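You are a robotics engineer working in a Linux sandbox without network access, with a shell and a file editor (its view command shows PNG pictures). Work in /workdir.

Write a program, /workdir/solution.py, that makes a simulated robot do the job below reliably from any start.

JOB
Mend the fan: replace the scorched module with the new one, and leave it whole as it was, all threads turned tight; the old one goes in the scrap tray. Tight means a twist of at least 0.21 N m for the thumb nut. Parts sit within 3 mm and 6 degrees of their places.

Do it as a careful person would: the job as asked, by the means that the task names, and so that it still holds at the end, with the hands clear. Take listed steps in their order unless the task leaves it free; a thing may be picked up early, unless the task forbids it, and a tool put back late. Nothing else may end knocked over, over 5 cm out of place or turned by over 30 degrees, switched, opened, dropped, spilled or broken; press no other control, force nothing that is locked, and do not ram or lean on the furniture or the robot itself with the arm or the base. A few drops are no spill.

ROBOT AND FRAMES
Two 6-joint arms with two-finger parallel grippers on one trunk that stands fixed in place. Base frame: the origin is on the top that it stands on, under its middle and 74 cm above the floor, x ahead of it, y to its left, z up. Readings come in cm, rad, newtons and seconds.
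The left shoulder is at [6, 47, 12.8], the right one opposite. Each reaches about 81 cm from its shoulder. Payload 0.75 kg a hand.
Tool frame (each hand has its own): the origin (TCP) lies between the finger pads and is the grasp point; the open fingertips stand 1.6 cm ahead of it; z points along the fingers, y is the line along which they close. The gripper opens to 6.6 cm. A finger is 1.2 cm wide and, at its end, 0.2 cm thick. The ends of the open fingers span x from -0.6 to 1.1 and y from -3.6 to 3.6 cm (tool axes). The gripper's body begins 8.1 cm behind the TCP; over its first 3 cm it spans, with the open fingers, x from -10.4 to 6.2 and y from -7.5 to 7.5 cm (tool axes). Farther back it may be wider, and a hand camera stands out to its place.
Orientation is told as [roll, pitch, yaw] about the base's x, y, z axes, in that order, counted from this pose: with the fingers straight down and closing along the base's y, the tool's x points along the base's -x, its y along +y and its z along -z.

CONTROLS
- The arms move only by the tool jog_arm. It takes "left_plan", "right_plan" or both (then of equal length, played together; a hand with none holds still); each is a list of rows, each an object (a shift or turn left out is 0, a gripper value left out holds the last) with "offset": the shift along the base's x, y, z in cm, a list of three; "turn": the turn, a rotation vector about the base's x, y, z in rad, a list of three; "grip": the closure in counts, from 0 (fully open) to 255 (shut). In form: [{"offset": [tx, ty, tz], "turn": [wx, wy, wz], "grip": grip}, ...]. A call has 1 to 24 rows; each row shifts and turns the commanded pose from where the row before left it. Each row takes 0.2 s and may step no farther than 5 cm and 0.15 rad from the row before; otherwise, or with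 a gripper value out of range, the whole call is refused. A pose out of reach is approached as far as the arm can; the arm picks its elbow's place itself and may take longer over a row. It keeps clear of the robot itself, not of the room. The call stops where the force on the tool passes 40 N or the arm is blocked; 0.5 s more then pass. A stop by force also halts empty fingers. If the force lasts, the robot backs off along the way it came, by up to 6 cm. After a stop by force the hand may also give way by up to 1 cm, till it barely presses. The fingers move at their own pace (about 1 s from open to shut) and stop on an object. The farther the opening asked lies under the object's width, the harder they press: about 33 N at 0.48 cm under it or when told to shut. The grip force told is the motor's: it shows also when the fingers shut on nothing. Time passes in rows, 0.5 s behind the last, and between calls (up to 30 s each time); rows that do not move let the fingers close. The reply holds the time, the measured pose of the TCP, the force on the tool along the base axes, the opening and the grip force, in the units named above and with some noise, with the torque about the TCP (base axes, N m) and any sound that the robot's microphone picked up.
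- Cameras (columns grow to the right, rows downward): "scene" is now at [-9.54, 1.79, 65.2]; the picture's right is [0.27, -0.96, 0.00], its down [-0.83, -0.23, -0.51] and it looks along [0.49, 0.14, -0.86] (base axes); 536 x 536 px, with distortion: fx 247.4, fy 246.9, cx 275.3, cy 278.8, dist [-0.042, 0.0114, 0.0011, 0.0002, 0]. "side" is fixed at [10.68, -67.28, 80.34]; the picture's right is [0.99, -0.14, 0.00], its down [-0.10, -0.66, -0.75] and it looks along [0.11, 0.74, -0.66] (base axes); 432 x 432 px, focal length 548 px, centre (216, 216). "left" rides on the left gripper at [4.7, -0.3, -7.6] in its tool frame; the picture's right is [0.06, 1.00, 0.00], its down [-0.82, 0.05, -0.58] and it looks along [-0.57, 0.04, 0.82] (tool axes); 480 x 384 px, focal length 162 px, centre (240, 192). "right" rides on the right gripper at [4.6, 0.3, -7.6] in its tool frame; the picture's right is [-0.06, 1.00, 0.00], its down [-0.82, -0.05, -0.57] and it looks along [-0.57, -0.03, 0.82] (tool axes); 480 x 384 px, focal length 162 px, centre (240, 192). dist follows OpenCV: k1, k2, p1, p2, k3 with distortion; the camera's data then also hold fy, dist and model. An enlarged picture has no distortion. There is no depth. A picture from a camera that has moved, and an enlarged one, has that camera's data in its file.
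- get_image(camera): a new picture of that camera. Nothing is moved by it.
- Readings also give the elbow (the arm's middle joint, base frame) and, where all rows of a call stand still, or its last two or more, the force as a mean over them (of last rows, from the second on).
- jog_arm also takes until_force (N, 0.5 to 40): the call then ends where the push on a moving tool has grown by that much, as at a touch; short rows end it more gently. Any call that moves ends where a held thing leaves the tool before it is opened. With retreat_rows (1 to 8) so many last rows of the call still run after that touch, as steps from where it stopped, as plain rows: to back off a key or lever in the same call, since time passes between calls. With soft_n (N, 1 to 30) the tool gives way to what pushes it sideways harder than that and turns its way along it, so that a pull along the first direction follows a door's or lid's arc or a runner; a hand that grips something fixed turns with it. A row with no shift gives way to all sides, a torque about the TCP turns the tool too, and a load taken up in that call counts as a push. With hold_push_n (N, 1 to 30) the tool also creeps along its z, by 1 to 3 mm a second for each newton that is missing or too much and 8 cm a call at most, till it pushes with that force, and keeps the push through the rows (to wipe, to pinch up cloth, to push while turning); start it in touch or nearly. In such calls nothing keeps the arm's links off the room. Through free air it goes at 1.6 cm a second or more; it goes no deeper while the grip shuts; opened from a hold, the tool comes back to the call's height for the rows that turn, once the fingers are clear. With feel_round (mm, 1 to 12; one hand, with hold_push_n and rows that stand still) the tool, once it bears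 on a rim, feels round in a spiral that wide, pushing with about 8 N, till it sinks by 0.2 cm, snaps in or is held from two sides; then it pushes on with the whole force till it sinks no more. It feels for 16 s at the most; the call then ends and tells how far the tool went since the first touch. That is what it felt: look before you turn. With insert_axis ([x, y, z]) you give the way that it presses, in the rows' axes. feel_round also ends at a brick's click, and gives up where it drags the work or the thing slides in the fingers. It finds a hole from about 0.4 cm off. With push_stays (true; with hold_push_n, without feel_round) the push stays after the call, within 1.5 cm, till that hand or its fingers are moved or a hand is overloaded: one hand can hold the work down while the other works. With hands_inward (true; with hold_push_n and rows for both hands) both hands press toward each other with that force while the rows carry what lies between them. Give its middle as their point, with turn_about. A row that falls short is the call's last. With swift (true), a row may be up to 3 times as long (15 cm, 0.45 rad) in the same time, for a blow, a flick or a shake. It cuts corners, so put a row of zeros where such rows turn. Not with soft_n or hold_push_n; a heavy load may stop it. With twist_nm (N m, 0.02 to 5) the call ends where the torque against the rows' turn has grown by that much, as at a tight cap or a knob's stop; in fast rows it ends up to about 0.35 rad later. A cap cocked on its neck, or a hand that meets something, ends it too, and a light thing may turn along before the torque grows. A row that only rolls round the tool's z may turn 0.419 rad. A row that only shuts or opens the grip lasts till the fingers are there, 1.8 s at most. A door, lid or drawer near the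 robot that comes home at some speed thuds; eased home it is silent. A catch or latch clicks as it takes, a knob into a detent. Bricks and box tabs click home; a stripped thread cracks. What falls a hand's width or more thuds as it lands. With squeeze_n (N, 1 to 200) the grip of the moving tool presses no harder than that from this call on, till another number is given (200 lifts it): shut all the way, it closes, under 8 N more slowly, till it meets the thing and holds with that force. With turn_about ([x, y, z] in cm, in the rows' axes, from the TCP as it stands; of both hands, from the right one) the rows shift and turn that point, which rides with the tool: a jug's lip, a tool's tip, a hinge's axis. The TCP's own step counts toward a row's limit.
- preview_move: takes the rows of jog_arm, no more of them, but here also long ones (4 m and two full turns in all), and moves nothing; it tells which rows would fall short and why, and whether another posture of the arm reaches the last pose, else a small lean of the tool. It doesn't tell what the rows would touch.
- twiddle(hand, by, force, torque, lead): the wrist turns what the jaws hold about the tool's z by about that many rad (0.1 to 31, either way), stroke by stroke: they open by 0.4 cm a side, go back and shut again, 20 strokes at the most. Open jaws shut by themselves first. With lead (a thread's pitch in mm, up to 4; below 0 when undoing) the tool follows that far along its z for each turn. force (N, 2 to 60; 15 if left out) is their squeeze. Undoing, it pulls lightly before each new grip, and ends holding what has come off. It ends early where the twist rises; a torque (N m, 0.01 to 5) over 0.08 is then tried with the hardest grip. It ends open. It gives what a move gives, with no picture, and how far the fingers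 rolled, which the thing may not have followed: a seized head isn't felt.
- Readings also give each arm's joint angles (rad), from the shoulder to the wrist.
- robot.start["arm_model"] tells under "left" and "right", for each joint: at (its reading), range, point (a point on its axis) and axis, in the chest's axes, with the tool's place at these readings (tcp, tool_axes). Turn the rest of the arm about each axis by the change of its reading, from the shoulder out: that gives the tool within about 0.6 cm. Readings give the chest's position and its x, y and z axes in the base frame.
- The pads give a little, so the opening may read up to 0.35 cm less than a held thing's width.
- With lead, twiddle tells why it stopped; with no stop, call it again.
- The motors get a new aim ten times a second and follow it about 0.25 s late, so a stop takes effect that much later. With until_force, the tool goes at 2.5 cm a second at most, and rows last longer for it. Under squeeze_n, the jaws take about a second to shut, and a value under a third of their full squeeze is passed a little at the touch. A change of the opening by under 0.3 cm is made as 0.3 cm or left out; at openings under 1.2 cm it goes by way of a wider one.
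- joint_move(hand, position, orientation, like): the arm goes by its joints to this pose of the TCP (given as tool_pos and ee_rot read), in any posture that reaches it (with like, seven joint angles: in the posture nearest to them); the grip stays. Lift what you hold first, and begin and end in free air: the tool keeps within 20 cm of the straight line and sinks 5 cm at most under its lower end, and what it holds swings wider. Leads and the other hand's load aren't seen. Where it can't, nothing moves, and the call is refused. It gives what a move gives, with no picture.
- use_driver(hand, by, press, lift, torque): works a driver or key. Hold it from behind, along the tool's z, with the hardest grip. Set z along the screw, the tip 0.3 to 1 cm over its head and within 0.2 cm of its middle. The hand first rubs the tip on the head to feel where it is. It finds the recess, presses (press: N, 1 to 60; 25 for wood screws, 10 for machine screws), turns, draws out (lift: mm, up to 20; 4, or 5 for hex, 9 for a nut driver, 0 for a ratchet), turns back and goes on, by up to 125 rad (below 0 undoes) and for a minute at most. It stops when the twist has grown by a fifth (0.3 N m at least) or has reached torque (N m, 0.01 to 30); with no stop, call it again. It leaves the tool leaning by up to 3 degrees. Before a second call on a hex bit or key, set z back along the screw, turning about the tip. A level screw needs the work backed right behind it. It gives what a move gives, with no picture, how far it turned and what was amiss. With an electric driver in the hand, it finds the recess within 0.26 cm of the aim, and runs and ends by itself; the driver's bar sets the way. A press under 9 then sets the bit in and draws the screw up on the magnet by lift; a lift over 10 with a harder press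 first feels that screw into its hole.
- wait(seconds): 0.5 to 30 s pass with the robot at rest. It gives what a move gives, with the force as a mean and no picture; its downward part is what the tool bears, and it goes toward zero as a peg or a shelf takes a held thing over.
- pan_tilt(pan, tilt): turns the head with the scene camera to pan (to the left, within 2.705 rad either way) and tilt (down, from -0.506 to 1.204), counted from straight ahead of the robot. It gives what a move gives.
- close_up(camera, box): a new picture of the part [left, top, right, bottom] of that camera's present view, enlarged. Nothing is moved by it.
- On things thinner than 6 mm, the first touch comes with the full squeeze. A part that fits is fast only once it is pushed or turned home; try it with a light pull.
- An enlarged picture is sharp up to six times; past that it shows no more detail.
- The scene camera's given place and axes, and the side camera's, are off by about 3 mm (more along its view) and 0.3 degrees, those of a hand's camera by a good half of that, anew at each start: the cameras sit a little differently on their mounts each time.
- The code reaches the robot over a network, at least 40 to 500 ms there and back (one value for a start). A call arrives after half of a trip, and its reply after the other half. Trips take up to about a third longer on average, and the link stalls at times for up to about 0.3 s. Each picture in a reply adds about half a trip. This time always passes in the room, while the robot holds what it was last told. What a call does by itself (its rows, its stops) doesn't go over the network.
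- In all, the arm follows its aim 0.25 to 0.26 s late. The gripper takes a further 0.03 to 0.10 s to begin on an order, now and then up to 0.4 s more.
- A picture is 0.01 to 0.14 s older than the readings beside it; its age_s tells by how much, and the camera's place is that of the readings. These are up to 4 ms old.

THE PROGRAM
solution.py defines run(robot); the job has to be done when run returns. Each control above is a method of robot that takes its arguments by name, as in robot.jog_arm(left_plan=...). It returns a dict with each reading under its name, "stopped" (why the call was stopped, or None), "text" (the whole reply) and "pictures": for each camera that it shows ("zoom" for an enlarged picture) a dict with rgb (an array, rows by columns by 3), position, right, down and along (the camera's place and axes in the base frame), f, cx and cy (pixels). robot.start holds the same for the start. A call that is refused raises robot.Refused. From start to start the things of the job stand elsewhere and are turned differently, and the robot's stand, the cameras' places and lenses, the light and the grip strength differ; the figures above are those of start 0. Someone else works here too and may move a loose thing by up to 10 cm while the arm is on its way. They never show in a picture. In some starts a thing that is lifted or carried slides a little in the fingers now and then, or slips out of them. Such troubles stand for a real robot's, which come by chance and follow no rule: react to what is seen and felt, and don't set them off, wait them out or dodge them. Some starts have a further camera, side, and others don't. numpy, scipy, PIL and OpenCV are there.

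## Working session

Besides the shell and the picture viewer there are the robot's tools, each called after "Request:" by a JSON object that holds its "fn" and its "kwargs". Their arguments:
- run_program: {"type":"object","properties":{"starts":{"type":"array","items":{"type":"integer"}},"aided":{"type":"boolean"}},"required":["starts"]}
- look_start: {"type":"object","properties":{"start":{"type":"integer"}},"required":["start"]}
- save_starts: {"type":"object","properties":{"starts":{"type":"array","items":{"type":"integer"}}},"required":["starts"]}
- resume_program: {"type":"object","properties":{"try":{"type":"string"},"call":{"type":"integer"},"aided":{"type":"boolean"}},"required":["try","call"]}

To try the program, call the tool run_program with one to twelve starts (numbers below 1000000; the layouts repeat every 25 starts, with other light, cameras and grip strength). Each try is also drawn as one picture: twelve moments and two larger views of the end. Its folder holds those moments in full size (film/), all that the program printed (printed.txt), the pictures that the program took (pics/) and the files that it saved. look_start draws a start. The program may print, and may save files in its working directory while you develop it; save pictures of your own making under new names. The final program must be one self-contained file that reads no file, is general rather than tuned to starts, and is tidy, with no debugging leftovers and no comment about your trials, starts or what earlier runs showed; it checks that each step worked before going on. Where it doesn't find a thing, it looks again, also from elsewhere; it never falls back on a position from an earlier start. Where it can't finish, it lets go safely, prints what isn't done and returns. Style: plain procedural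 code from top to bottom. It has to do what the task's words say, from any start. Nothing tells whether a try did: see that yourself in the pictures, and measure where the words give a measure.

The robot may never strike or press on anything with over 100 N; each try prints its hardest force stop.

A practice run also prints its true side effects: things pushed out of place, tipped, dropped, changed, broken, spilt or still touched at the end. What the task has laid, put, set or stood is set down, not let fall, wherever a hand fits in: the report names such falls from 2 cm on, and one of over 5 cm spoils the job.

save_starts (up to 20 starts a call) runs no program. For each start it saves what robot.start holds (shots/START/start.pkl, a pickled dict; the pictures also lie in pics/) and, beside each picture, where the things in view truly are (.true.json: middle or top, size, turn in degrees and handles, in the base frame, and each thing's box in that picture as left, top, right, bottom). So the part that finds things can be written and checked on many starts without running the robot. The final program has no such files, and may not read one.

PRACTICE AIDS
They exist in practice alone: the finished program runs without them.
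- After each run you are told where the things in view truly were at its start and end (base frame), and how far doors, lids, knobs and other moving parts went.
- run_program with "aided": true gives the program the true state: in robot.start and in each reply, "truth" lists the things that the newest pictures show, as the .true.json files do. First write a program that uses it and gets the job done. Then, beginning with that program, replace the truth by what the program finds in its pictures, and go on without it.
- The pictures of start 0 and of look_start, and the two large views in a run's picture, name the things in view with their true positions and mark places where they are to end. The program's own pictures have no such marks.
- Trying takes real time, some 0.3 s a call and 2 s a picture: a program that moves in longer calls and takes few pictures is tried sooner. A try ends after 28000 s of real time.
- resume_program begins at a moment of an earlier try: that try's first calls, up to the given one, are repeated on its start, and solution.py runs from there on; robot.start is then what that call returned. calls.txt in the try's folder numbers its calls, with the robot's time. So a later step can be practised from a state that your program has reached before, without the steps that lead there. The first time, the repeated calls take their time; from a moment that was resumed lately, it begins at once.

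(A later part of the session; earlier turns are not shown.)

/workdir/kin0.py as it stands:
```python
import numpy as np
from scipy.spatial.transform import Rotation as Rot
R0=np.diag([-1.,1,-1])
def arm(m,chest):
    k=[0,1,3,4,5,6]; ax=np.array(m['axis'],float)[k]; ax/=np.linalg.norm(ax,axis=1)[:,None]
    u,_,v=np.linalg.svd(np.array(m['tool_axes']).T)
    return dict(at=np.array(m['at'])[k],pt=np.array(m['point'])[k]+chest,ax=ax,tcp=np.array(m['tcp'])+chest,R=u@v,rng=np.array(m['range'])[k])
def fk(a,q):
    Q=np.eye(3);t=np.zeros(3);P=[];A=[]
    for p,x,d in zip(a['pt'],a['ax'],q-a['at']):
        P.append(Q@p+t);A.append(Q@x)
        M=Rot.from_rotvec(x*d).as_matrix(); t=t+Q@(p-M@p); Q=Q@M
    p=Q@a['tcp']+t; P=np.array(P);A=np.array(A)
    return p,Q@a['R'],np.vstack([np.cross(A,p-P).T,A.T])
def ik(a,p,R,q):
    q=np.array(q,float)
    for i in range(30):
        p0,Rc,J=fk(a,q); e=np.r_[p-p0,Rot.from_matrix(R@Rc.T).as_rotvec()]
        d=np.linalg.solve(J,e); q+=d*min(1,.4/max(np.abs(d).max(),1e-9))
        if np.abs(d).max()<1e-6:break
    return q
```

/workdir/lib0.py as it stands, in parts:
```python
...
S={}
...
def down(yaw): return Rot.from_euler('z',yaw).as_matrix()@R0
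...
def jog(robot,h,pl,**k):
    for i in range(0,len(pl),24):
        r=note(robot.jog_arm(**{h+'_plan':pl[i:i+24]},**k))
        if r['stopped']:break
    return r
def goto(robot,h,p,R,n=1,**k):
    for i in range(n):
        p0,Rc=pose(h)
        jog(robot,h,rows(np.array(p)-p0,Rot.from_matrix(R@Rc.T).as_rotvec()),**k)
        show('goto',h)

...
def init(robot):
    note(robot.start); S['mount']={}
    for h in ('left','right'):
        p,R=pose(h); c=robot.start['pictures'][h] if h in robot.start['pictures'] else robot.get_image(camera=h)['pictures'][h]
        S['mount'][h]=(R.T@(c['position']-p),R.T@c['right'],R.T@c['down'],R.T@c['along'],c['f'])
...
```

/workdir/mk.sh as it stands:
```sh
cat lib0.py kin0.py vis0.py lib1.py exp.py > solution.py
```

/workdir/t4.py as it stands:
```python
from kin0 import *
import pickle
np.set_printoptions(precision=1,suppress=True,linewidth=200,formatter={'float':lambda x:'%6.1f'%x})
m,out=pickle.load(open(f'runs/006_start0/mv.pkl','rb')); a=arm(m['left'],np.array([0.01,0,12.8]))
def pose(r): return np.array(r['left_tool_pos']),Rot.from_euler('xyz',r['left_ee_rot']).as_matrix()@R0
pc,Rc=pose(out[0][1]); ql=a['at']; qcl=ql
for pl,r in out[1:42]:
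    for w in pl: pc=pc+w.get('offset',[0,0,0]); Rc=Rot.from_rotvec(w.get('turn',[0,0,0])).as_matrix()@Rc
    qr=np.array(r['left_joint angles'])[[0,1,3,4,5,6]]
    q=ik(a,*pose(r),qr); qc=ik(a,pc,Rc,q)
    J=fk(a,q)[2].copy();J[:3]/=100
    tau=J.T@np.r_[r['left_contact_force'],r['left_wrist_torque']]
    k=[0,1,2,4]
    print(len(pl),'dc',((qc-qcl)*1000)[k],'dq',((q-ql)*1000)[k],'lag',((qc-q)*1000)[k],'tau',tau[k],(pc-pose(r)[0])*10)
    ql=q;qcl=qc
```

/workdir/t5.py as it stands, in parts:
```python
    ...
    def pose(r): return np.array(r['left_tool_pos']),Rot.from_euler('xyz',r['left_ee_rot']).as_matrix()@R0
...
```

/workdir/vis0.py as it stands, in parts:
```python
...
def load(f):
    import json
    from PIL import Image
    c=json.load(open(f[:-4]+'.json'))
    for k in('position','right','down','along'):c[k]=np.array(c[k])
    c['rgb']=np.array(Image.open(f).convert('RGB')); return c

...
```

```bash
cd /workdir; python3 t3.py
```

```text
ikerr [0.76 0.86 1.07 0.86 1.1  0.97] [ 0.24 -0.32  0.35  0.04 -0.01  0.24]
0 0 up -3.2+-3.1 dn -8.9+-4.5 lag/tau [-6.31 -5.7 ] res 4.6 tau up -0.06 dn 0.04
0 1 up 3.0+-6.1 dn -17.1+-4.0 lag/tau [ 2.38 -6.59] res 10.4 tau up 0.37 dn 0.06
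0 2 up 2.6+-7.7 dn -11.6+-7.9 lag/tau [-2.51 -3.95] res 8.2 tau up -2.37 dn 2.24
0 3 up 10.5+-5.5 dn 3.7+-5.5 lag/tau [-8.03  7.17] res 5.9 tau up -0.08 dn 0.05
0 4 up 0.8+-9.9 dn -6.9+-9.9 lag/tau [ 1.14 -3.61] res 10.6 tau up 0.59 dn -1.13
0 5 up -1.9+-4.6 dn -9.8+-5.5 lag/tau [-70.62  -5.7 ] res 5.7 tau up -0.02 dn 0.01
ikerr [0.78 0.78 0.94 0.87 0.89 0.97] [ 0.24 -0.36  0.29 -0.08 -0.03  0.05]
9 0 up -4.3+-3.6 dn -10.5+-3.7 lag/tau [-8.27 -7.18] res 4.3 tau up -0.12 dn 0.09
9 1 up 1.3+-8.0 dn -18.5+-5.4 lag/tau [ 3.93 -8.64] res 10.5 tau up 0.40 dn -0.05
9 2 up 6.4+-8.7 dn -10.0+-10.0 lag/tau [-2.79 -1.23] res 9.0 tau up -2.69 dn 2.35
9 3 up 13.3+-3.6 dn 7.0+-4.0 lag/tau [-11.11   9.85] res 4.8 tau up -0.05 dn 0.02
9 4 up -0.2+-11.8 dn -10.6+-11.5 lag/tau [ 1.65 -6.19] res 12.0 tau up 0.87 dn -1.14
9 5 up -3.6+-4.9 dn -9.4+-4.4 lag/tau [-53.24  -6.48] res 5.0 tau up -0.01 dn 0.01
ikerr [0.79 0.79 0.96 0.79 1.01 0.99] [ 0.25 -0.39  0.28  0.04 -0.05  0.42]
13 0 up -5.0+-3.2 dn -11.1+-3.4 lag/tau [-3.78 -7.76] res 4.2 tau up -0.08 dn 0.06
13 1 up -2.1+-7.0 dn -23.8+-5.1 lag/tau [  2.55 -12.83] res 11.3 tau up 0.38 dn 0.14
13 2 up 10.3+-8.6 dn -2.8+-7.8 lag/tau [-2.8   4.59] res 8.0 tau up -2.20 dn 2.06
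13 3 up 14.0+-2.8 dn 7.4+-4.0 lag/tau [-13.37  10.52] res 4.1 tau up -0.04 dn 0.05
13 4 up -4.9+-12.2 dn -12.8+-11.0 lag/tau [ 1.18 -9.31] res 12.0 tau up 0.53 dn -1.04
13 5 up -5.1+-3.4 dn -12.9+-5.0 lag/tau [-86.7   -9.28] res 5.3 tau up -0.01 dn 0.01
```

View /workdir/v/m.png

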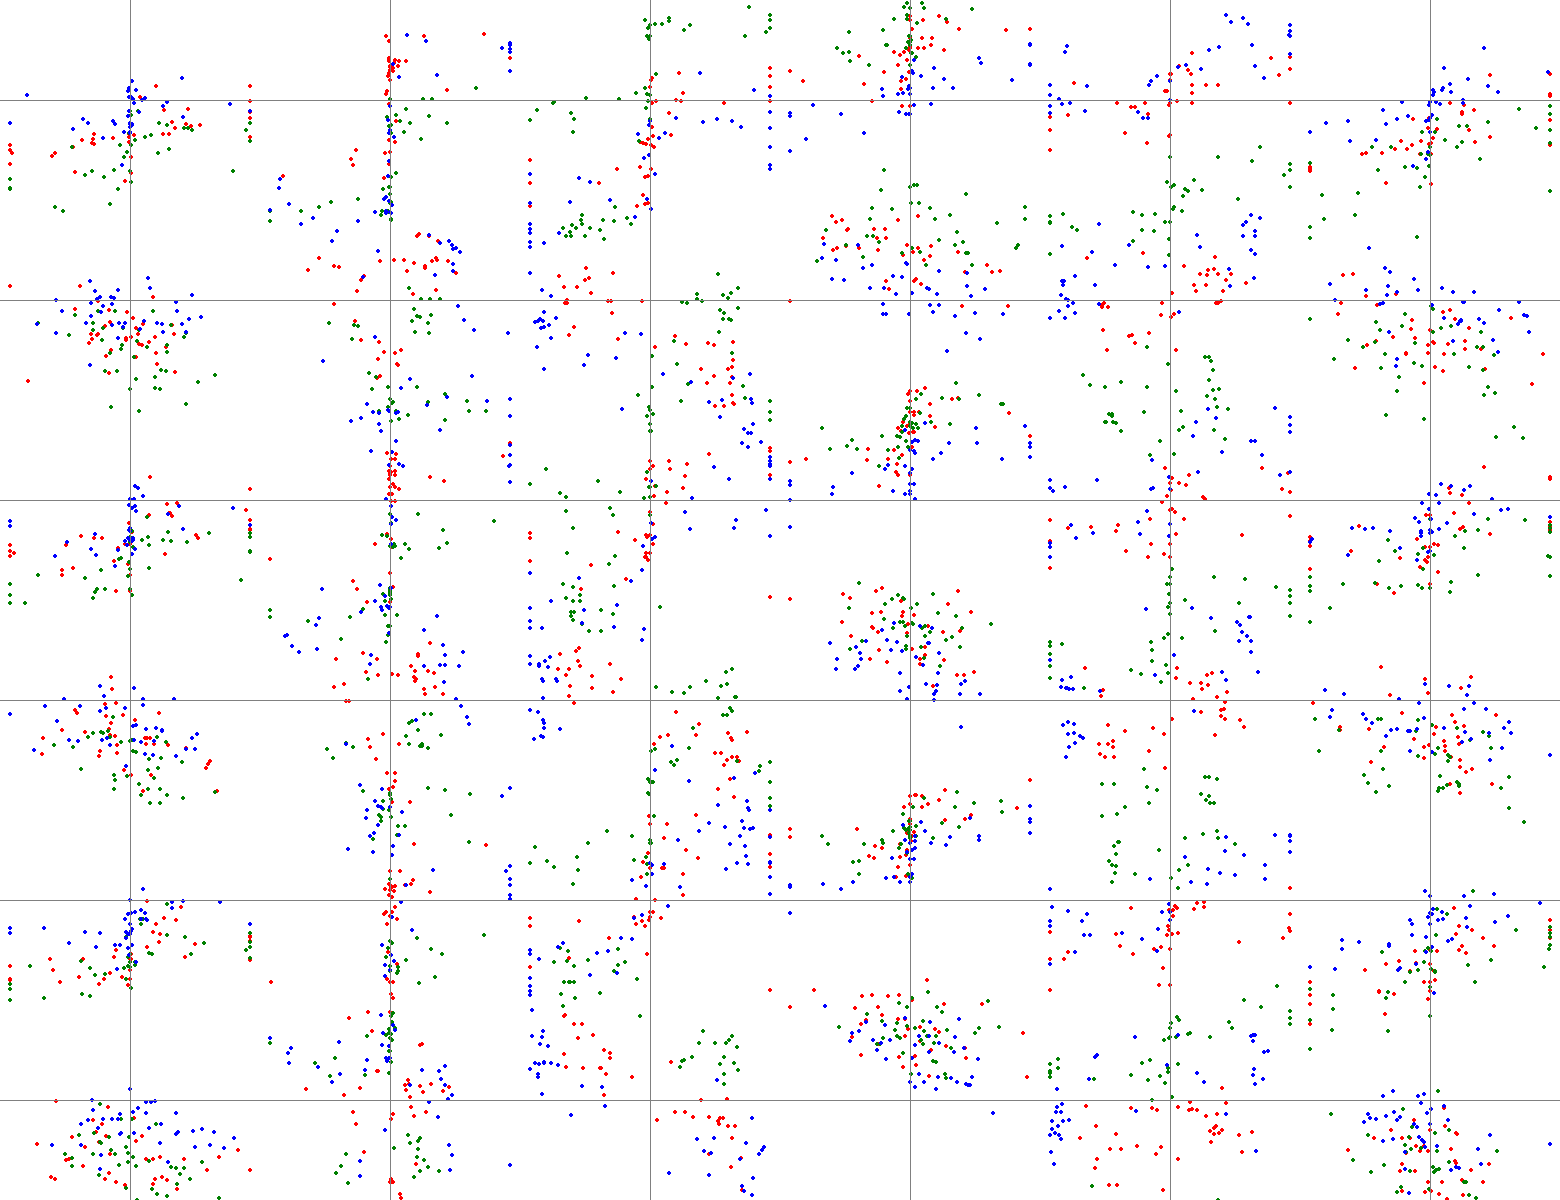

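```bash
cd /workdir; python3 t4.py; cat t5.py
```

```text
7 dc [ 575.3  132.7  243.9 -388.8] dq [ 572.9  125.6  244.1 -386.0] lag [   2.4    7.1   -0.2   -2.8] tau [  -0.2   -1.0   -1.2    0.0] [  -0.1   -1.7   -2.2]
1 dc [   8.6    0.4  -21.7   13.9] dq [   8.6    1.2   -4.2    6.0] lag [   2.4    6.2  -17.6    5.1] tau [  -0.6    0.3    2.1    0.9] [   1.5   -3.0    3.3]
1 dc [  -8.6   -0.4   21.7  -13.9] dq [  -0.4    0.1    6.2   -8.3] lag [  -5.7    5.7   -2.2   -0.5] tau [   0.0   -0.8   -1.2   -0.2] [   0.5   -1.0   -1.2]
1 dc [ -16.9   -6.9   14.4  -19.9] dq [ -16.0   -0.4   11.1  -14.9] lag [  -6.7   -0.7    1.2   -5.6] tau [  -0.0   -0.8   -1.9   -0.5] [   0.8   -0.4   -0.1]
1 dc [  16.9    6.9  -14.4   19.9] dq [  13.9   -0.4   -0.6   11.8] lag [  -3.6    6.5  -12.6    2.5] tau [  -0.1    0.8    2.0    0.6] [   1.6   -2.3    1.7]
3 dc [  63.9  -54.9   99.0  -71.5] dq [  66.4  -35.8   84.2  -60.6] lag [  -6.2  -12.6    2.2   -8.4] tau [   0.0   -0.1   -2.7   -1.5] [   0.3    0.0    3.2]
3 dc [ -63.9   54.9  -99.0   71.5] dq [ -59.4   31.3  -79.1   56.0] lag [ -10.6   11.0  -17.7    7.1] tau [   0.1    0.4    2.4    1.1] [   3.4   -1.6    1.8]
3 dc [  -1.4   -1.6    3.0    4.4] dq [  -5.7    3.0   -3.5    7.2] lag [  -6.3    6.4  -11.2    4.4] tau [  -0.0    0.6    2.6    1.1] [   3.0   -0.3    1.3]
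1 dc [  -0.0    0.0   -0.0    0.0] dq [  -0.2   -0.3    0.3   -0.0] lag [  -6.1    6.7  -11.5    4.4] tau [   0.1    0.2    1.6    0.7] [   3.0   -0.4    1.3]
3 dc [   1.4    1.6   -3.0   -4.4] dq [   1.2    1.5   -1.7   -1.6] lag [  -5.9    6.7  -12.8    1.6] tau [  -0.2    0.7    2.6    1.2] [   2.0   -2.3    1.7]
1 dc [ -28.0   -1.8   27.1  -55.2] dq [ -25.0   -0.1    9.7  -45.3] lag [  -8.9    4.9    4.5   -8.4] tau [   0.1   -1.2   -1.2    0.1] [   1.5   -0.2   -2.9]
1 dc [  28.0    1.8  -27.1   55.2] dq [  23.2   -0.2  -11.1   41.6] lag [  -4.1    7.0  -11.5    5.2] tau [   0.2    0.7    2.5    1.0] [   1.4   -1.5    1.2]
1 dc [   9.6   -1.2    2.9    3.3] dq [  11.1    0.9   -1.3    3.0] lag [  -5.6    4.9   -7.3    5.6] tau [  -0.2    0.2    1.2    0.3] [   0.8   -0.5    0.6]
1 dc [  -9.6    1.2   -2.9   -3.3] dq [  -1.7    0.8   -3.2    2.4] lag [ -13.5    5.3   -7.0   -0.1] tau [  -0.5    0.5    2.6    1.2] [   3.2   -0.0    0.4]
3 dc [  54.2   -1.0  -23.9   40.7] dq [  43.6   -0.2  -17.1   36.4] lag [  -2.9    4.4  -13.8    4.2] tau [   0.0    0.9    2.6    0.9] [   1.4   -2.0    2.6]
3 dc [ -54.2    1.0   23.9  -40.7] dq [ -48.7   -0.0   10.4  -34.1] lag [  -8.4    5.5   -0.2   -2.4] tau [  -0.1   -0.7   -1.3   -0.2] [   0.9   -0.6   -1.7]
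3 dc [ -21.8    6.2   -9.3    9.2] dq [ -18.2    5.2   -2.3    7.2] lag [ -12.0    6.5   -7.2   -0.5] tau [   0.2   -0.1    1.9    1.1] [   2.2   -1.1    0.1]
1 dc [  -0.0   -0.0    0.0   -0.0] dq [   0.2   -0.2    0.2   -0.0] lag [ -12.2    6.7   -7.4   -0.4] tau [  -0.1    0.1    2.1    1.1] [   2.3   -1.1    0.1]
3 dc [  21.8   -6.2    9.3   -9.2] dq [  11.3   -1.0    2.1   -7.3] lag [  -1.7    1.5   -0.2   -2.3] tau [  -0.1   -0.5   -0.3    0.1] [   0.3   -0.6   -0.4]
1 dc [ -84.5  -12.2    1.5  -15.9] dq [ -78.7   -1.8    7.0  -17.6] lag [  -7.5   -8.9   -5.8   -0.5] tau [   0.1    0.1   -2.6   -1.5] [   0.4   -0.3    4.7]
1 dc [  84.5   12.2   -1.5   15.9] dq [  77.2   -0.0   -0.7    7.4] lag [  -0.2    3.3   -6.6    7.9] tau [  -0.2   -0.4   -1.0   -0.6] [  -0.3   -0.4    0.9]
1 dc [  14.9  -12.1    8.6    1.9] dq [  18.7   -0.1   -0.1    7.3] lag [  -4.0   -8.7    2.2    2.5] tau [   0.1   -0.1   -2.3   -1.8] [  -1.3    1.3    2.1]
1 dc [ -14.9   12.1   -8.6   -1.9] dq [ -12.4   -0.5    1.4   -0.9] lag [  -6.5    3.9   -7.9    1.6] tau [  -0.2   -0.4    0.2    0.6] [   1.4   -1.1    1.1]
3 dc [  22.5   16.9  -76.0   53.4] dq [  20.4   19.1  -73.9   55.4] lag [  -4.4    1.7  -10.0   -0.5] tau [  -0.1    0.7    2.7    1.1] [   0.4   -2.5    2.5]
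3 dc [ -22.5  -16.9   76.0  -53.4] dq [ -18.9   -2.1   62.1  -48.9] lag [  -7.9  -13.1    3.9   -5.0] tau [   0.2   -0.2   -2.9   -1.6] [   0.6    1.8    3.0]
3 dc [ -27.5  -10.2    4.7   -9.3] dq [ -26.1  -12.4    8.6  -13.1] lag [  -9.3  -10.8   -0.0   -1.2] tau [  -0.1    0.1   -2.7   -1.6] [  -0.2    0.8    3.5]
1 dc [  -0.0    0.0   -0.0    0.0] dq [   0.2   -0.2    0.5   -0.3] lag [  -9.5  -10.7   -0.6   -0.8] tau [   0.0    0.1   -2.7   -1.6] [  -0.1    0.8    3.6]
3 dc [  27.5   10.2   -4.7    9.3] dq [  19.5   -1.4    0.9    7.3] lag [  -1.5    1.0   -6.1    1.2] tau [  -0.3    0.3    0.8    0.0] [   0.6   -1.0    1.5]
1 dc [ -17.7    7.2  -67.8   17.3] dq [ -11.8    2.6  -60.0   16.0] lag [  -7.3    5.6  -13.9    2.4] tau [   0.0    0.5    1.8    0.8] [   1.8   -2.2    2.4]
1 dc [  17.7   -7.2   67.8  -17.3] dq [  15.1    1.9   48.5   -7.8] lag [  -4.7   -3.5    5.4   -7.1] tau [   0.0   -0.5   -2.0   -0.8] [  -0.1   -0.0   -0.5]
1 dc [ -12.9  -19.3   18.6   -5.8] dq [ -11.9  -13.0   24.5  -11.7] lag [  -5.7   -9.8   -0.6   -1.2] tau [   0.2   -0.2   -2.7   -1.4] [  -0.4    0.4    3.3]
1 dc [  12.9   19.3  -18.6    5.8] dq [  12.9   -1.2   -1.7    0.3] lag [  -5.7   10.7  -17.4    4.3] tau [  -0.2    0.6    2.7    1.4] [   2.5   -2.9    1.8]
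3 dc [  46.1  -30.5   13.4   36.2] dq [  42.4  -11.4    0.5   33.6] lag [  -2.0   -8.4   -4.5    6.9] tau [  -0.0    0.2   -2.4   -1.9] [  -0.8    1.0    3.9]
3 dc [ -46.1   30.5  -13.4  -36.2] dq [ -39.2   11.4   -0.7  -32.1] lag [  -8.8   10.7  -17.1    2.8] tau [  -0.1    0.4    2.6    1.8] [   2.9   -2.9    1.7]
3 dc [ -10.9  -16.0   21.3   -9.0] dq [ -12.5    1.7    0.5   -0.3] lag [  -7.2   -6.9    3.7   -5.9] tau [  -0.2   -0.2   -2.0   -1.0] [   0.0    0.3    1.1]
1 dc [   0.0    0.0    0.0   -0.0] dq [  -0.2   -0.3    0.3   -0.0] lag [  -7.0   -6.7    3.4   -5.9] tau [   0.1   -0.4   -2.1   -0.9] [   0.0    0.2    1.1]
3 dc [  10.9   16.0  -21.3    9.0] dq [   3.4   -0.5   -2.2   -0.2] lag [   0.5    9.8  -15.8    3.3] tau [   0.1    0.7    2.6    1.3] [   1.4   -3.5    1.6]
8 dc [ 455.2 -129.2  191.0  -67.8] dq [ 459.5  -99.3  161.1  -45.2] lag [  -3.8  -20.1   14.1  -19.4] tau [  -0.2    0.0   -2.2   -1.4] [  -1.4    0.6    1.4]
1 dc [ -17.7    1.0   45.0  -83.6] dq [  -8.6   -0.4   47.1  -82.7] lag [ -12.9  -18.7   12.0  -20.3] tau [   0.1    0.1   -2.4   -1.3] [   0.7    0.1    1.9]
1 dc [  17.7   -1.0  -45.0   83.6] dq [  12.9    0.3  -32.4   74.0] lag [  -8.1  -20.0   -0.5  -10.7] tau [  -0.0    0.8    1.2   -0.0] [   0.2   -0.8    5.7]
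1 dc [   7.0    0.9   -9.5   -4.0] dq [   5.1   -0.7  -10.2    3.9] lag [  -6.2  -18.4    0.2  -18.5] tau [   0.3    1.1    1.5    0.3] [   0.5   -2.2    5.1]
from kin0 import *
import pickle
from scipy.optimize import least_squares
from PIL import Image,ImageDraw
np.set_printoptions(precision=2,suppress=True,linewidth=170)
im=Image.new('RGB',(6*260,3*300),'white');D=ImageDraw.Draw(im)
for si,s in enumerate((0,9,13)):
    m,out=pickle.load(open(f'runs/006_start{s}/mv.pkl','rb')); a=arm(m['left'],np.array([0.01,0,12.8]))
    def pose(r): return np.array(r['left_tool_pos']),Rot.from_euler('xyz',r['left_ee_rot']).as_matrix()@R0
    p0,Rc0=pose(out[0][1]); dp=np.zeros(3);dR=np.eye(3); rows=[];ql=a['at']
    for pl,r in out[1:]:
        for w in pl: dp=dp+w.get('offset',[0,0,0]); dR=Rot.from_rotvec(w.get('turn',[0,0,0])).as_matrix()@dR
        qr=np.array(r['left_joint angles'])[[0,1,3,4,5,6]]
        q=ik(a,*pose(r),qr); J=fk(a,q)[2]
        rows.append((dp,dR,*pose(r),q,q-ql,np.linalg.inv(J)));ql=q
    dq=np.array([r[5] for r in rows])*1000
    def lags(x):
        return 1000*np.array([Ji@np.r_[p0+x[:3]+dp-p,Rot.from_matrix(dR@Rot.from_rotvec(x[3:6]).as_matrix()@Rc0@R.T).as_rotvec()] for dp,dR,p,R,q,d,Ji in rows])
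    mv=np.abs(dq)>3
    def f(x): return np.r_[(lags(x)-np.sign(dq)*x[6:12]-x[12:18])[mv],x[12:18]*np.array([3,.1,.1,.5,.3,3])]
    x=least_squares(f,np.zeros(18)).x; L=lags(x)
    print(s,'start rot',out[0][1]['left_ee_rot'],'dp',x[:3],'drot mrad',x[3:6]*1000,'band',x[6:12],'sag',x[12:18],'res',np.array([np.std((L-np.sign(dq)*x[6:12])[mv[:,j],j]) for j in range(6)]))
    for j in range(6):
        for i in range(len(L)):
            col=['red','green','blue'][i*3//len(L)]
            xx=j*260+130+np.clip(dq[i,j],-40,40)*3;y=si*300+150-L[i,j]*6; D.ellipse([xx-1.5,y-1.5,xx+1.5,y+1.5],fill=col)
for k in range(6): D.line([0,k*300+150,1560,k*300+150],fill='grey');D.line([k*260+130,0,k*260+130,1200],fill='grey')
im.save('v/m.png')
```

```bash
cd /workdir; python3 t5.py; python3 - <<'E'
import pickle,numpy as np
from kin0 import *
for s in range(25):
    d=pickle.load(open(f'shots/{s}/start.pkl','rb'))
    print(s,d['left_ee_rot'],d['right_ee_rot'],d['left_joint angles'],d['right_joint angles'])
d=pickle.load(open('shots/0/start.pkl','rb'))
a=arm(d['arm_model']['left'],np.array([0,0,12.8]))
for z in (2,5,10,13,17,20,25,30,35,40):
    ok=[]
    for r in np.arange(8,70,1.):
        q=a['at'].copy()
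        try: q=ik(a,np.array([6+r,47,z]),R0,q)
        except Exception: continue
        p,R,J=fk(a,q)
        if np.linalg.norm(p-[6+r,47,z])<.05 and (q>a['rng'][:,0]).all() and (q<a['rng'][:,1]).all(): ok.append(r)
    print(z,ok[0],ok[-1],len(ok))
for r in (19,25,30,35,40,45,50,54):
    q=ik(a,np.array([6+r,47,13]),R0,a['at']); J=fk(a,q)[2]
    print(r,np.round(q,2),'dq per cm down',np.round(np.linalg.solve(J,[0,0,-1,0,0,0])*1000,1),'per cm out',np.round(np.linalg.solve(J,[1,0,0,0,0,0])*1000,1))
E
```

```text
0 start rot [0.002, 0.012, -0.001] dp [-0.02 -0.01  0.75] drot mrad [ -5.05 -12.06   0.19] band [ 2.86 11.37  7.45  3.62  3.96  3.92] sag [ -0.49 -12.97 -21.24   0.9   12.97   0.02] res [2.52 4.61 3.75 2.57 2.95 3.4 ]
9 start rot [0.0, 0.012, 0.0] dp [-0.09  0.07  1.11] drot mrad [ -2.32 -12.69  -0.41] band [ 3.33 11.51  8.65  3.62  5.08  3.1 ] sag [ -0.43 -17.95 -26.8    2.09  23.47  -0.01] res [2.67 5.12 5.2  2.26 3.65 3.28]
13 start rot [-0.002, 0.012, -0.005] dp [-0.05 -0.1   1.07] drot mrad [ -1.31 -13.43   0.79] band [ 3.1  12.36  7.12  3.79  4.65  3.77] sag [  0.24 -16.2  -26.86   2.    20.92  -0.04] res [2.21 4.99 5.13 2.23 3.21 3.31]
0 [0.002, 0.012, -0.001] [-0.003, 0.01, 0.0] [0.321, -0.262, 0.0, 1.501, 0.002, 1.915, 0.319] [0.248, -0.333, 0.0, 1.587, -0.002, 1.901, 0.246]
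1 [0.009, 0.01, -0.002] [-0.004, 0.012, 0.0] [0.628, -0.211, 0.0, 1.475, -0.002, 1.892, 0.627] [0.246, -0.333, 0.0, 1.588, 0.0, 1.901, 0.246]
2 [0.0, 0.014, 0.002] [-0.003, 0.012, 0.0] [-0.016, -0.265, 0.0, 1.653, 0.0, 1.77, -0.016] [0.248, -0.333, 0.0, 1.588, -0.002, 1.901, 0.246]
3 [0.004, 0.012, 0.0] [0.0, 0.012, 0.0] [0.162, -0.367, 0.0, 1.606, -0.002, 1.915, 0.161] [0.246, -0.333, 0.0, 1.588, 0.003, 1.901, 0.246]
4 [0.014, 0.007, -0.005] [-0.013, 0.01, 0.005] [1.045, 0.211, 0.0, 1.066, 0.0, 1.88, 1.04] [0.888, 0.187, 0.0, 1.237, 0.002, 1.733, 0.883]
5 [0.001, 0.014, 0.0] [-0.002, 0.01, 0.002] [-0.045, -0.271, 0.0, 1.763, -0.003, 1.663, -0.047] [0.248, -0.335, 0.0, 1.588, 0.002, 1.899, 0.246]
6 [0.007, 0.014, -0.002] [0.0, 0.012, 0.0] [0.274, -0.091, 0.0, 1.415, -0.002, 1.834, 0.271] [0.246, -0.333, 0.0, 1.588, 0.002, 1.899, 0.246]
7 [0.007, 0.013, 0.0] [-0.005, 0.012, -0.001] [0.426, -0.25, 0.0, 1.745, -0.002, 1.662, 0.424] [0.246, -0.333, 0.0, 1.588, -0.002, 1.901, 0.246]
8 [0.002, 0.012, 0.002] [-0.005, 0.012, 0.0] [0.124, -0.098, 0.0, 1.398, 0.0, 1.855, 0.126] [0.248, -0.335, 0.0, 1.59, -0.002, 1.901, 0.246]
9 [0.0, 0.012, 0.0] [-0.005, 0.012, 0.0] [0.049, -0.185, 0.0, 1.681, 0.002, 1.66, 0.047] [0.248, -0.333, 0.0, 1.588, -0.002, 1.901, 0.246]
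10 [0.007, 0.011, -0.002] [-0.002, 0.012, 0.0] [0.436, -0.239, 0.0, 1.731, -0.002, 1.662, 0.433] [0.248, -0.335, 0.0, 1.588, 0.002, 1.899, 0.246]
11 [0.007, 0.009, 0.0] [-0.005, 0.01, 0.0] [0.618, -0.274, 0.0, 1.452, -0.002, 1.974, 0.618] [0.248, -0.333, 0.0, 1.588, -0.002, 1.899, 0.246]
12 [0.009, 0.007, 0.0] [-0.002, 0.011, 0.002] [0.621, -0.26, 0.0, 1.419, -0.003, 1.995, 0.618] [0.248, -0.335, 0.0, 1.587, 0.002, 1.901, 0.246]
13 [-0.002, 0.012, -0.005] [0.0, 0.012, 0.002] [-0.016, -0.147, 0.0, 1.546, 0.002, 1.756, -0.021] [0.248, -0.333, 0.0, 1.588, 0.003, 1.901, 0.246]
14 [0.005, 0.012, -0.002] [-0.004, 0.012, 0.0] [0.524, -0.298, 0.0, 1.637, 0.002, 1.815, 0.522] [0.248, -0.335, 0.0, 1.588, -0.002, 1.901, 0.246]
15 [0.009, 0.011, 0.001] [-0.004, 0.011, 0.0] [0.627, -0.206, 0.0, 1.435, 0.0, 1.927, 0.628] [0.248, -0.335, 0.0, 1.588, -0.002, 1.901, 0.246]
16 [0.007, 0.011, 0.0] [-0.005, 0.01, 0.0] [0.452, -0.431, 0.0, 1.616, -0.002, 1.969, 0.452] [0.248, -0.333, 0.0, 1.588, -0.002, 1.899, 0.246]
17 [-0.002, 0.012, -0.001] [-0.004, 0.011, -0.007] [-0.01, -0.267, 0.0, 1.419, 0.002, 2.004, -0.014] [0.246, -0.335, 0.0, 1.588, -0.002, 1.901, 0.253]
18 [0.003, 0.016, 0.002] [-0.005, 0.01, 0.0] [0.087, -0.124, 0.0, 1.396, -0.002, 1.885, 0.087] [0.248, -0.333, 0.0, 1.588, -0.002, 1.899, 0.246]
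19 [0.005, 0.01, -0.002] [-0.005, 0.01, 0.0] [0.264, -0.241, 0.0, 1.482, -0.002, 1.913, 0.26] [0.248, -0.333, 0.0, 1.587, -0.002, 1.901, 0.246]
20 [0.003, 0.012, 0.002] [-0.003, 0.01, 0.0] [0.094, -0.333, 0.0, 1.817, -0.003, 1.67, 0.094] [0.248, -0.333, 0.0, 1.587, -0.002, 1.899, 0.246]
21 [0.003, 0.014, -0.002] [-0.002, 0.012, 0.002] [0.312, -0.185, 0.0, 1.525, 0.002, 1.817, 0.311] [0.248, -0.333, 0.0, 1.587, 0.002, 1.901, 0.246]
22 [0.009, 0.01, -0.002] [-0.005, 0.01, 0.0] [0.632, -0.195, 0.0, 1.456, 0.0, 1.897, 0.628] [0.248, -0.333, 0.0, 1.588, -0.002, 1.901, 0.246]
23 [0.004, 0.014, -0.002] [-0.004, 0.01, -0.002] [0.243, -0.089, 0.0, 1.412, 0.0, 1.834, 0.241] [0.248, -0.333, 0.0, 1.587, -0.002, 1.901, 0.248]
24 [0.007, 0.014, -0.002] [-0.014, 0.012, 0.007] [0.667, -0.049, 0.0, 1.536, 0.003, 1.67, 0.663] [0.953, 0.611, 0.0, 0.569, 0.002, 1.979, 0.948]
2 8.0 59.0 52
5 8.0 59.0 52
10 8.0 58.0 51
13 8.0 57.0 50
17 8.0 55.0 48
20 8.0 54.0 47
25 8.0 51.0 44
30 8.0 47.0 40
35 8.0 42.0 35
40 17.0 32.0 16
19 [ 0.   -0.52  2.39  0.    1.27 -0.  ] dq per cm down [ -0.   11.9  27.    0.  -38.9  -0. ] per cm out [ -0.   38.4 -25.5   0.  -12.9  -0. ]
25 [ 0.   -0.3   2.22  0.    1.22 -0.  ] dq per cm down [ -0.   12.4  24.5   0.  -36.9  -0. ] per cm out [ -0.   34.2 -30.3   0.   -3.9  -0. ]
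30 [ 0.   -0.14  2.06  0.    1.22 -0.  ] dq per cm down [ -0.   11.8  23.    0.  -34.7  -0. ] per cm out [ -0.   32.  -34.1  -0.    2.1  -0. ]
35 [ 0.    0.02  1.88  0.    1.24 -0.  ] dq per cm down [ -0.   10.6  22.1   0.  -32.7  -0. ] per cm out [ -0.   31.1 -38.4  -0.    7.2  -0. ]
40 [ 0.    0.18  1.67  0.    1.29 -0.  ] dq per cm down [ -0.    9.1  22.1   0.  -31.2  -0. ] per cm out [ -0.   31.6 -43.8  -0.   12.2  -0. ]
45 [ 0.    0.34  1.44  0.    1.37 -0.  ] dq per cm down [ -0.    7.1  23.2   0.  -30.3  -0. ] per cm out [ -0.   33.8 -51.9  -0.   18.   -0. ]
50 [ 0.    0.52  1.14  0.    1.48 -0.  ] dq per cm down [ -0.    3.8  27.1   0.  -30.9  -0. ] per cm out [ -0.   40.1 -67.1  -0.   27.   -0. ]
54 [ 0.    0.71  0.82  0.    1.61 -0.  ] dq per cm down [ -0.   -2.3  37.5   0.  -35.2   0. ] per cm out [  -0.    55.8 -100.5   -0.    44.7   -0. ]
```

```bash
cd /workdir; cat > exp.py <<'E'
def run(robot):
    init(robot)
    h='left'
    a=arm(robot.start['arm_model'][h],np.array(robot.start['chest position']))
    def Q(): return ik(a,*pose(h),np.array(S['r'][h+'_joint angles'])[[0,1,3,4,5,6]])
    np.set_printoptions(precision=1,suppress=True,linewidth=200,formatter={'float':lambda x:'%5.1f'%x})
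    def go(v,n=1,tag=''):
        q=Q(); p=pose(h)[0]
        jog(robot,h,[{'offset':list(v[:3]/n),'turn':list(v[3:]/n)}]*n)
        print(tag,'dq',(Q()-q)*1000,'dp mm',(pose(h)[0]-p)*10,'raw',np.array(S['r'][h+'_joint angles'])[[0,1,3,4,5,6]]*1000)
    goto(robot,h,[24,18,28],down(0))
    go(np.array([0,0,-4.,0,0,0]),4)
    for i in range(14): go(np.array([0,0,-.2,0,0,0]),1,'down')
    for j,s in((0,.0015),(4,-.002),(1,.003),(2,-.003)):
        for i in range(16):
            go(fk(a,Q())[2][:,j]*s,1,'j%d'%j)
    for i in range(6): go(np.array([0,0,-.5,0,0,0]),8,'slow')
E
sh mk.sh
```

```text
(no output)
```

Request:
{"fn": "run_program", "kwargs": {"starts": [0], "aided": true}}

```text
start 0: the program ran to its end; ended at 81 s after 86 calls; force stops 0; side effects: none; picture: runs/014_start0/film.png
truly, at the start (base frame, cm): stove fan foot middle [30.6, 17.6, 6.1], turned -104.0 degrees; new module middle [13.4, 6.2, 1.7], turned -118.0 degrees; stove fan head middle [28.9, 18.0, 9.0], turned -104.0 degrees; thumb nut middle [30.6, 17.6, 12.0], turned -104.0 degrees; scrap top [13.3, 28.8, 0.4], turned -146.0 degrees; left curio cabinet left door middle [50.7, -62.7, 26.0], turned to 0.0 degrees (shut 0.0, open 100.0); green swivel arm middle [49.1, 42.1, 1.2], turned -45.0 degrees; scrap tray middle [13.3, 28.8, 1.1], turned -146.0 degrees; stove fan leaflet middle [36.7, -8.6, 13.3], turned -134.0 degrees; blue swivel arm middle [55.5, 48.4, 1.2], turned -45.0 degrees; tower knob middle [48.7, 61.0, 1.2], turned -135.0 degrees
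truly, at the end (base frame, cm): stove fan foot middle [30.6, 17.6, 6.1], turned -104.0 degrees; new module middle [13.4, 6.2, 1.7], turned -118.0 degrees; stove fan head middle [28.9, 18.0, 9.0], turned -104.0 degrees; thumb nut middle [30.6, 17.6, 12.0], turned -104.0 degrees; scrap top [13.3, 28.8, 0.4], turned -146.0 degrees; module rest middle [13.4, 6.2, 0.7], turned -118.0 degrees; scrap tray middle [13.3, 28.8, 1.1], turned -146.0 degrees; stove fan leaflet middle [36.7, -8.6, 13.3], turned -134.0 degrees; left curio cabinet left door middle [50.7, -62.7, 26.0], turned to 0.0 degrees (shut 0.0, open 100.0); green swivel arm middle [49.1, 42.1, 1.2], turned -45.0 degrees
truly, parts that move: left curio cabinet left door turns from 0 (shut) to 100 (open) degrees: 0 at the start, 0 to 0 on the way, 0 at the end
-0.3] raw [1047.0 -12.0 1696.0  -9.0 1478.0 1021.0]
j2 dq [ -0.2   0.2   0.1  -1.1   1.4  -0.1] dp mm [  0.1   0.4  -0.1] raw [1045.0 -12.0 1696.0 -10.0 1480.0 1021.0]
j2 dq [ -0.7   0.1   0.2   1.0  -2.0  -0.7] dp mm [  0.2  -0.3  -0.1] raw [1045.0 -12.0 1696.0 -10.0 1478.0 1021.0]
j2 dq [ -0.2  -0.6  -2.6   0.4  -1.2  -0.2] dp mm [  0.4  -0.7   1.0] raw [1045.0 -12.0 1691.0 -10.0 1478.0 1021.0]
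j2 dq [  0.9   0.5  -7.7   0.1   1.4   0.8] dp mm [  0.5  -1.5   2.1] raw [1045.0 -12.0 1686.0 -10.0 1478.0 1021.0]
j2 dq [ -0.9   1.2  -3.7   0.5   1.7  -2.0] dp mm [  0.5  -0.4   0.7] raw [1045.0 -10.0 1682.0  -9.0 1480.0 1021.0]
j2 dq [ -0.1  -0.3  -2.7   0.9  -2.3   0.8] dp mm [  0.4  -1.0   0.9] raw [1045.0 -10.0 1679.0  -9.0 1477.0 1021.0]
j2 dq [  0.0   0.0   0.0   0.0   0.0   0.0] dp mm [  0.0   0.0   0.0] raw [1045.0 -10.0 1679.0  -9.0 1477.0 1021.0]
j2 dq [  0.1   0.2  -1.2  -1.2  -0.9   0.2] dp mm [  0.4  -0.3   0.3] raw [1045.0 -10.0 1677.0  -9.0 1477.0 1021.0]
j2 dq [  0.1  -1.6  -5.8   0.4   2.9  -0.9] dp mm [  0.2  -0.6   2.3] raw [1045.0 -10.0 1670.0  -9.0 1482.0 1021.0]
j2 dq [  0.2   1.0  -1.2  -0.3  -1.2   0.2] dp mm [  0.3  -0.5   0.0] raw [1045.0 -10.0 1670.0  -9.0 1478.0 1021.0]
j2 dq [ -0.2   0.1  -0.8   0.0   0.7  -0.2] dp mm [  0.1   0.0   0.2] raw [1045.0 -10.0 1670.0  -9.0 1478.0 1021.0]
j2 dq [ -0.5   0.6  -6.1   0.9   0.2   0.3] dp mm [  0.7  -1.2   1.6] raw [1045.0 -10.0 1665.0  -9.0 1478.0 1021.0]
j2 dq [  0.8  -1.9  -3.8  -0.3  -1.6  -0.2] dp mm [  0.3  -1.0   1.8] raw [1045.0 -10.0 1658.0  -9.0 1480.0 1021.0]
j2 dq [ -0.4   0.5  -1.9   0.2  -0.8  -0.4] dp mm [  0.4  -0.5   0.4] raw [1045.0 -10.0 1658.0  -9.0 1478.0 1021.0]
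j2 dq [ -0.3   0.1  -0.8   0.5  -0.2  -0.3] dp mm [  0.1  -0.2   0.2] raw [1045.0 -10.0 1656.0  -9.0 1478.0 1021.0]
slow dq [ -0.5  -0.0   0.9  -0.5 -11.7   1.4] dp mm [  1.3  -1.7  -0.2] raw [1045.0 -10.0 1658.0  -9.0 1466.0 1021.0]
slow dq [  3.0   1.1  18.1  -0.1 -19.2   3.2] dp mm [ -1.0  -0.4  -5.8] raw [1047.0 -10.0 1676.0  -9.0 1447.0 1025.0]
slow dq [  0.3  -2.6  16.6  -0.7 -16.7   0.4] dp mm [ -0.3   0.6  -4.0] raw [1047.0 -10.0 1689.0  -9.0 1433.0 1025.0]
slow dq [ -0.4   2.0   9.8   0.7 -14.9  -0.4] dp mm [  0.4  -0.7  -3.6] raw [1047.0 -10.0 1702.0  -9.0 1415.0 1025.0]
slow dq [ -0.3   1.2  13.0  -0.0 -14.2  -0.2] dp mm [  0.0   0.2  -4.3] raw [1047.0 -10.0 1714.0  -9.0 1401.0 1025.0]
slow dq [  0.1   3.2  17.0   1.2 -18.3  -0.9] dp mm [ -0.4   0.1  -6.2] raw [1047.0  -7.0 1731.0  -9.0 1382.0 1025.0]
```

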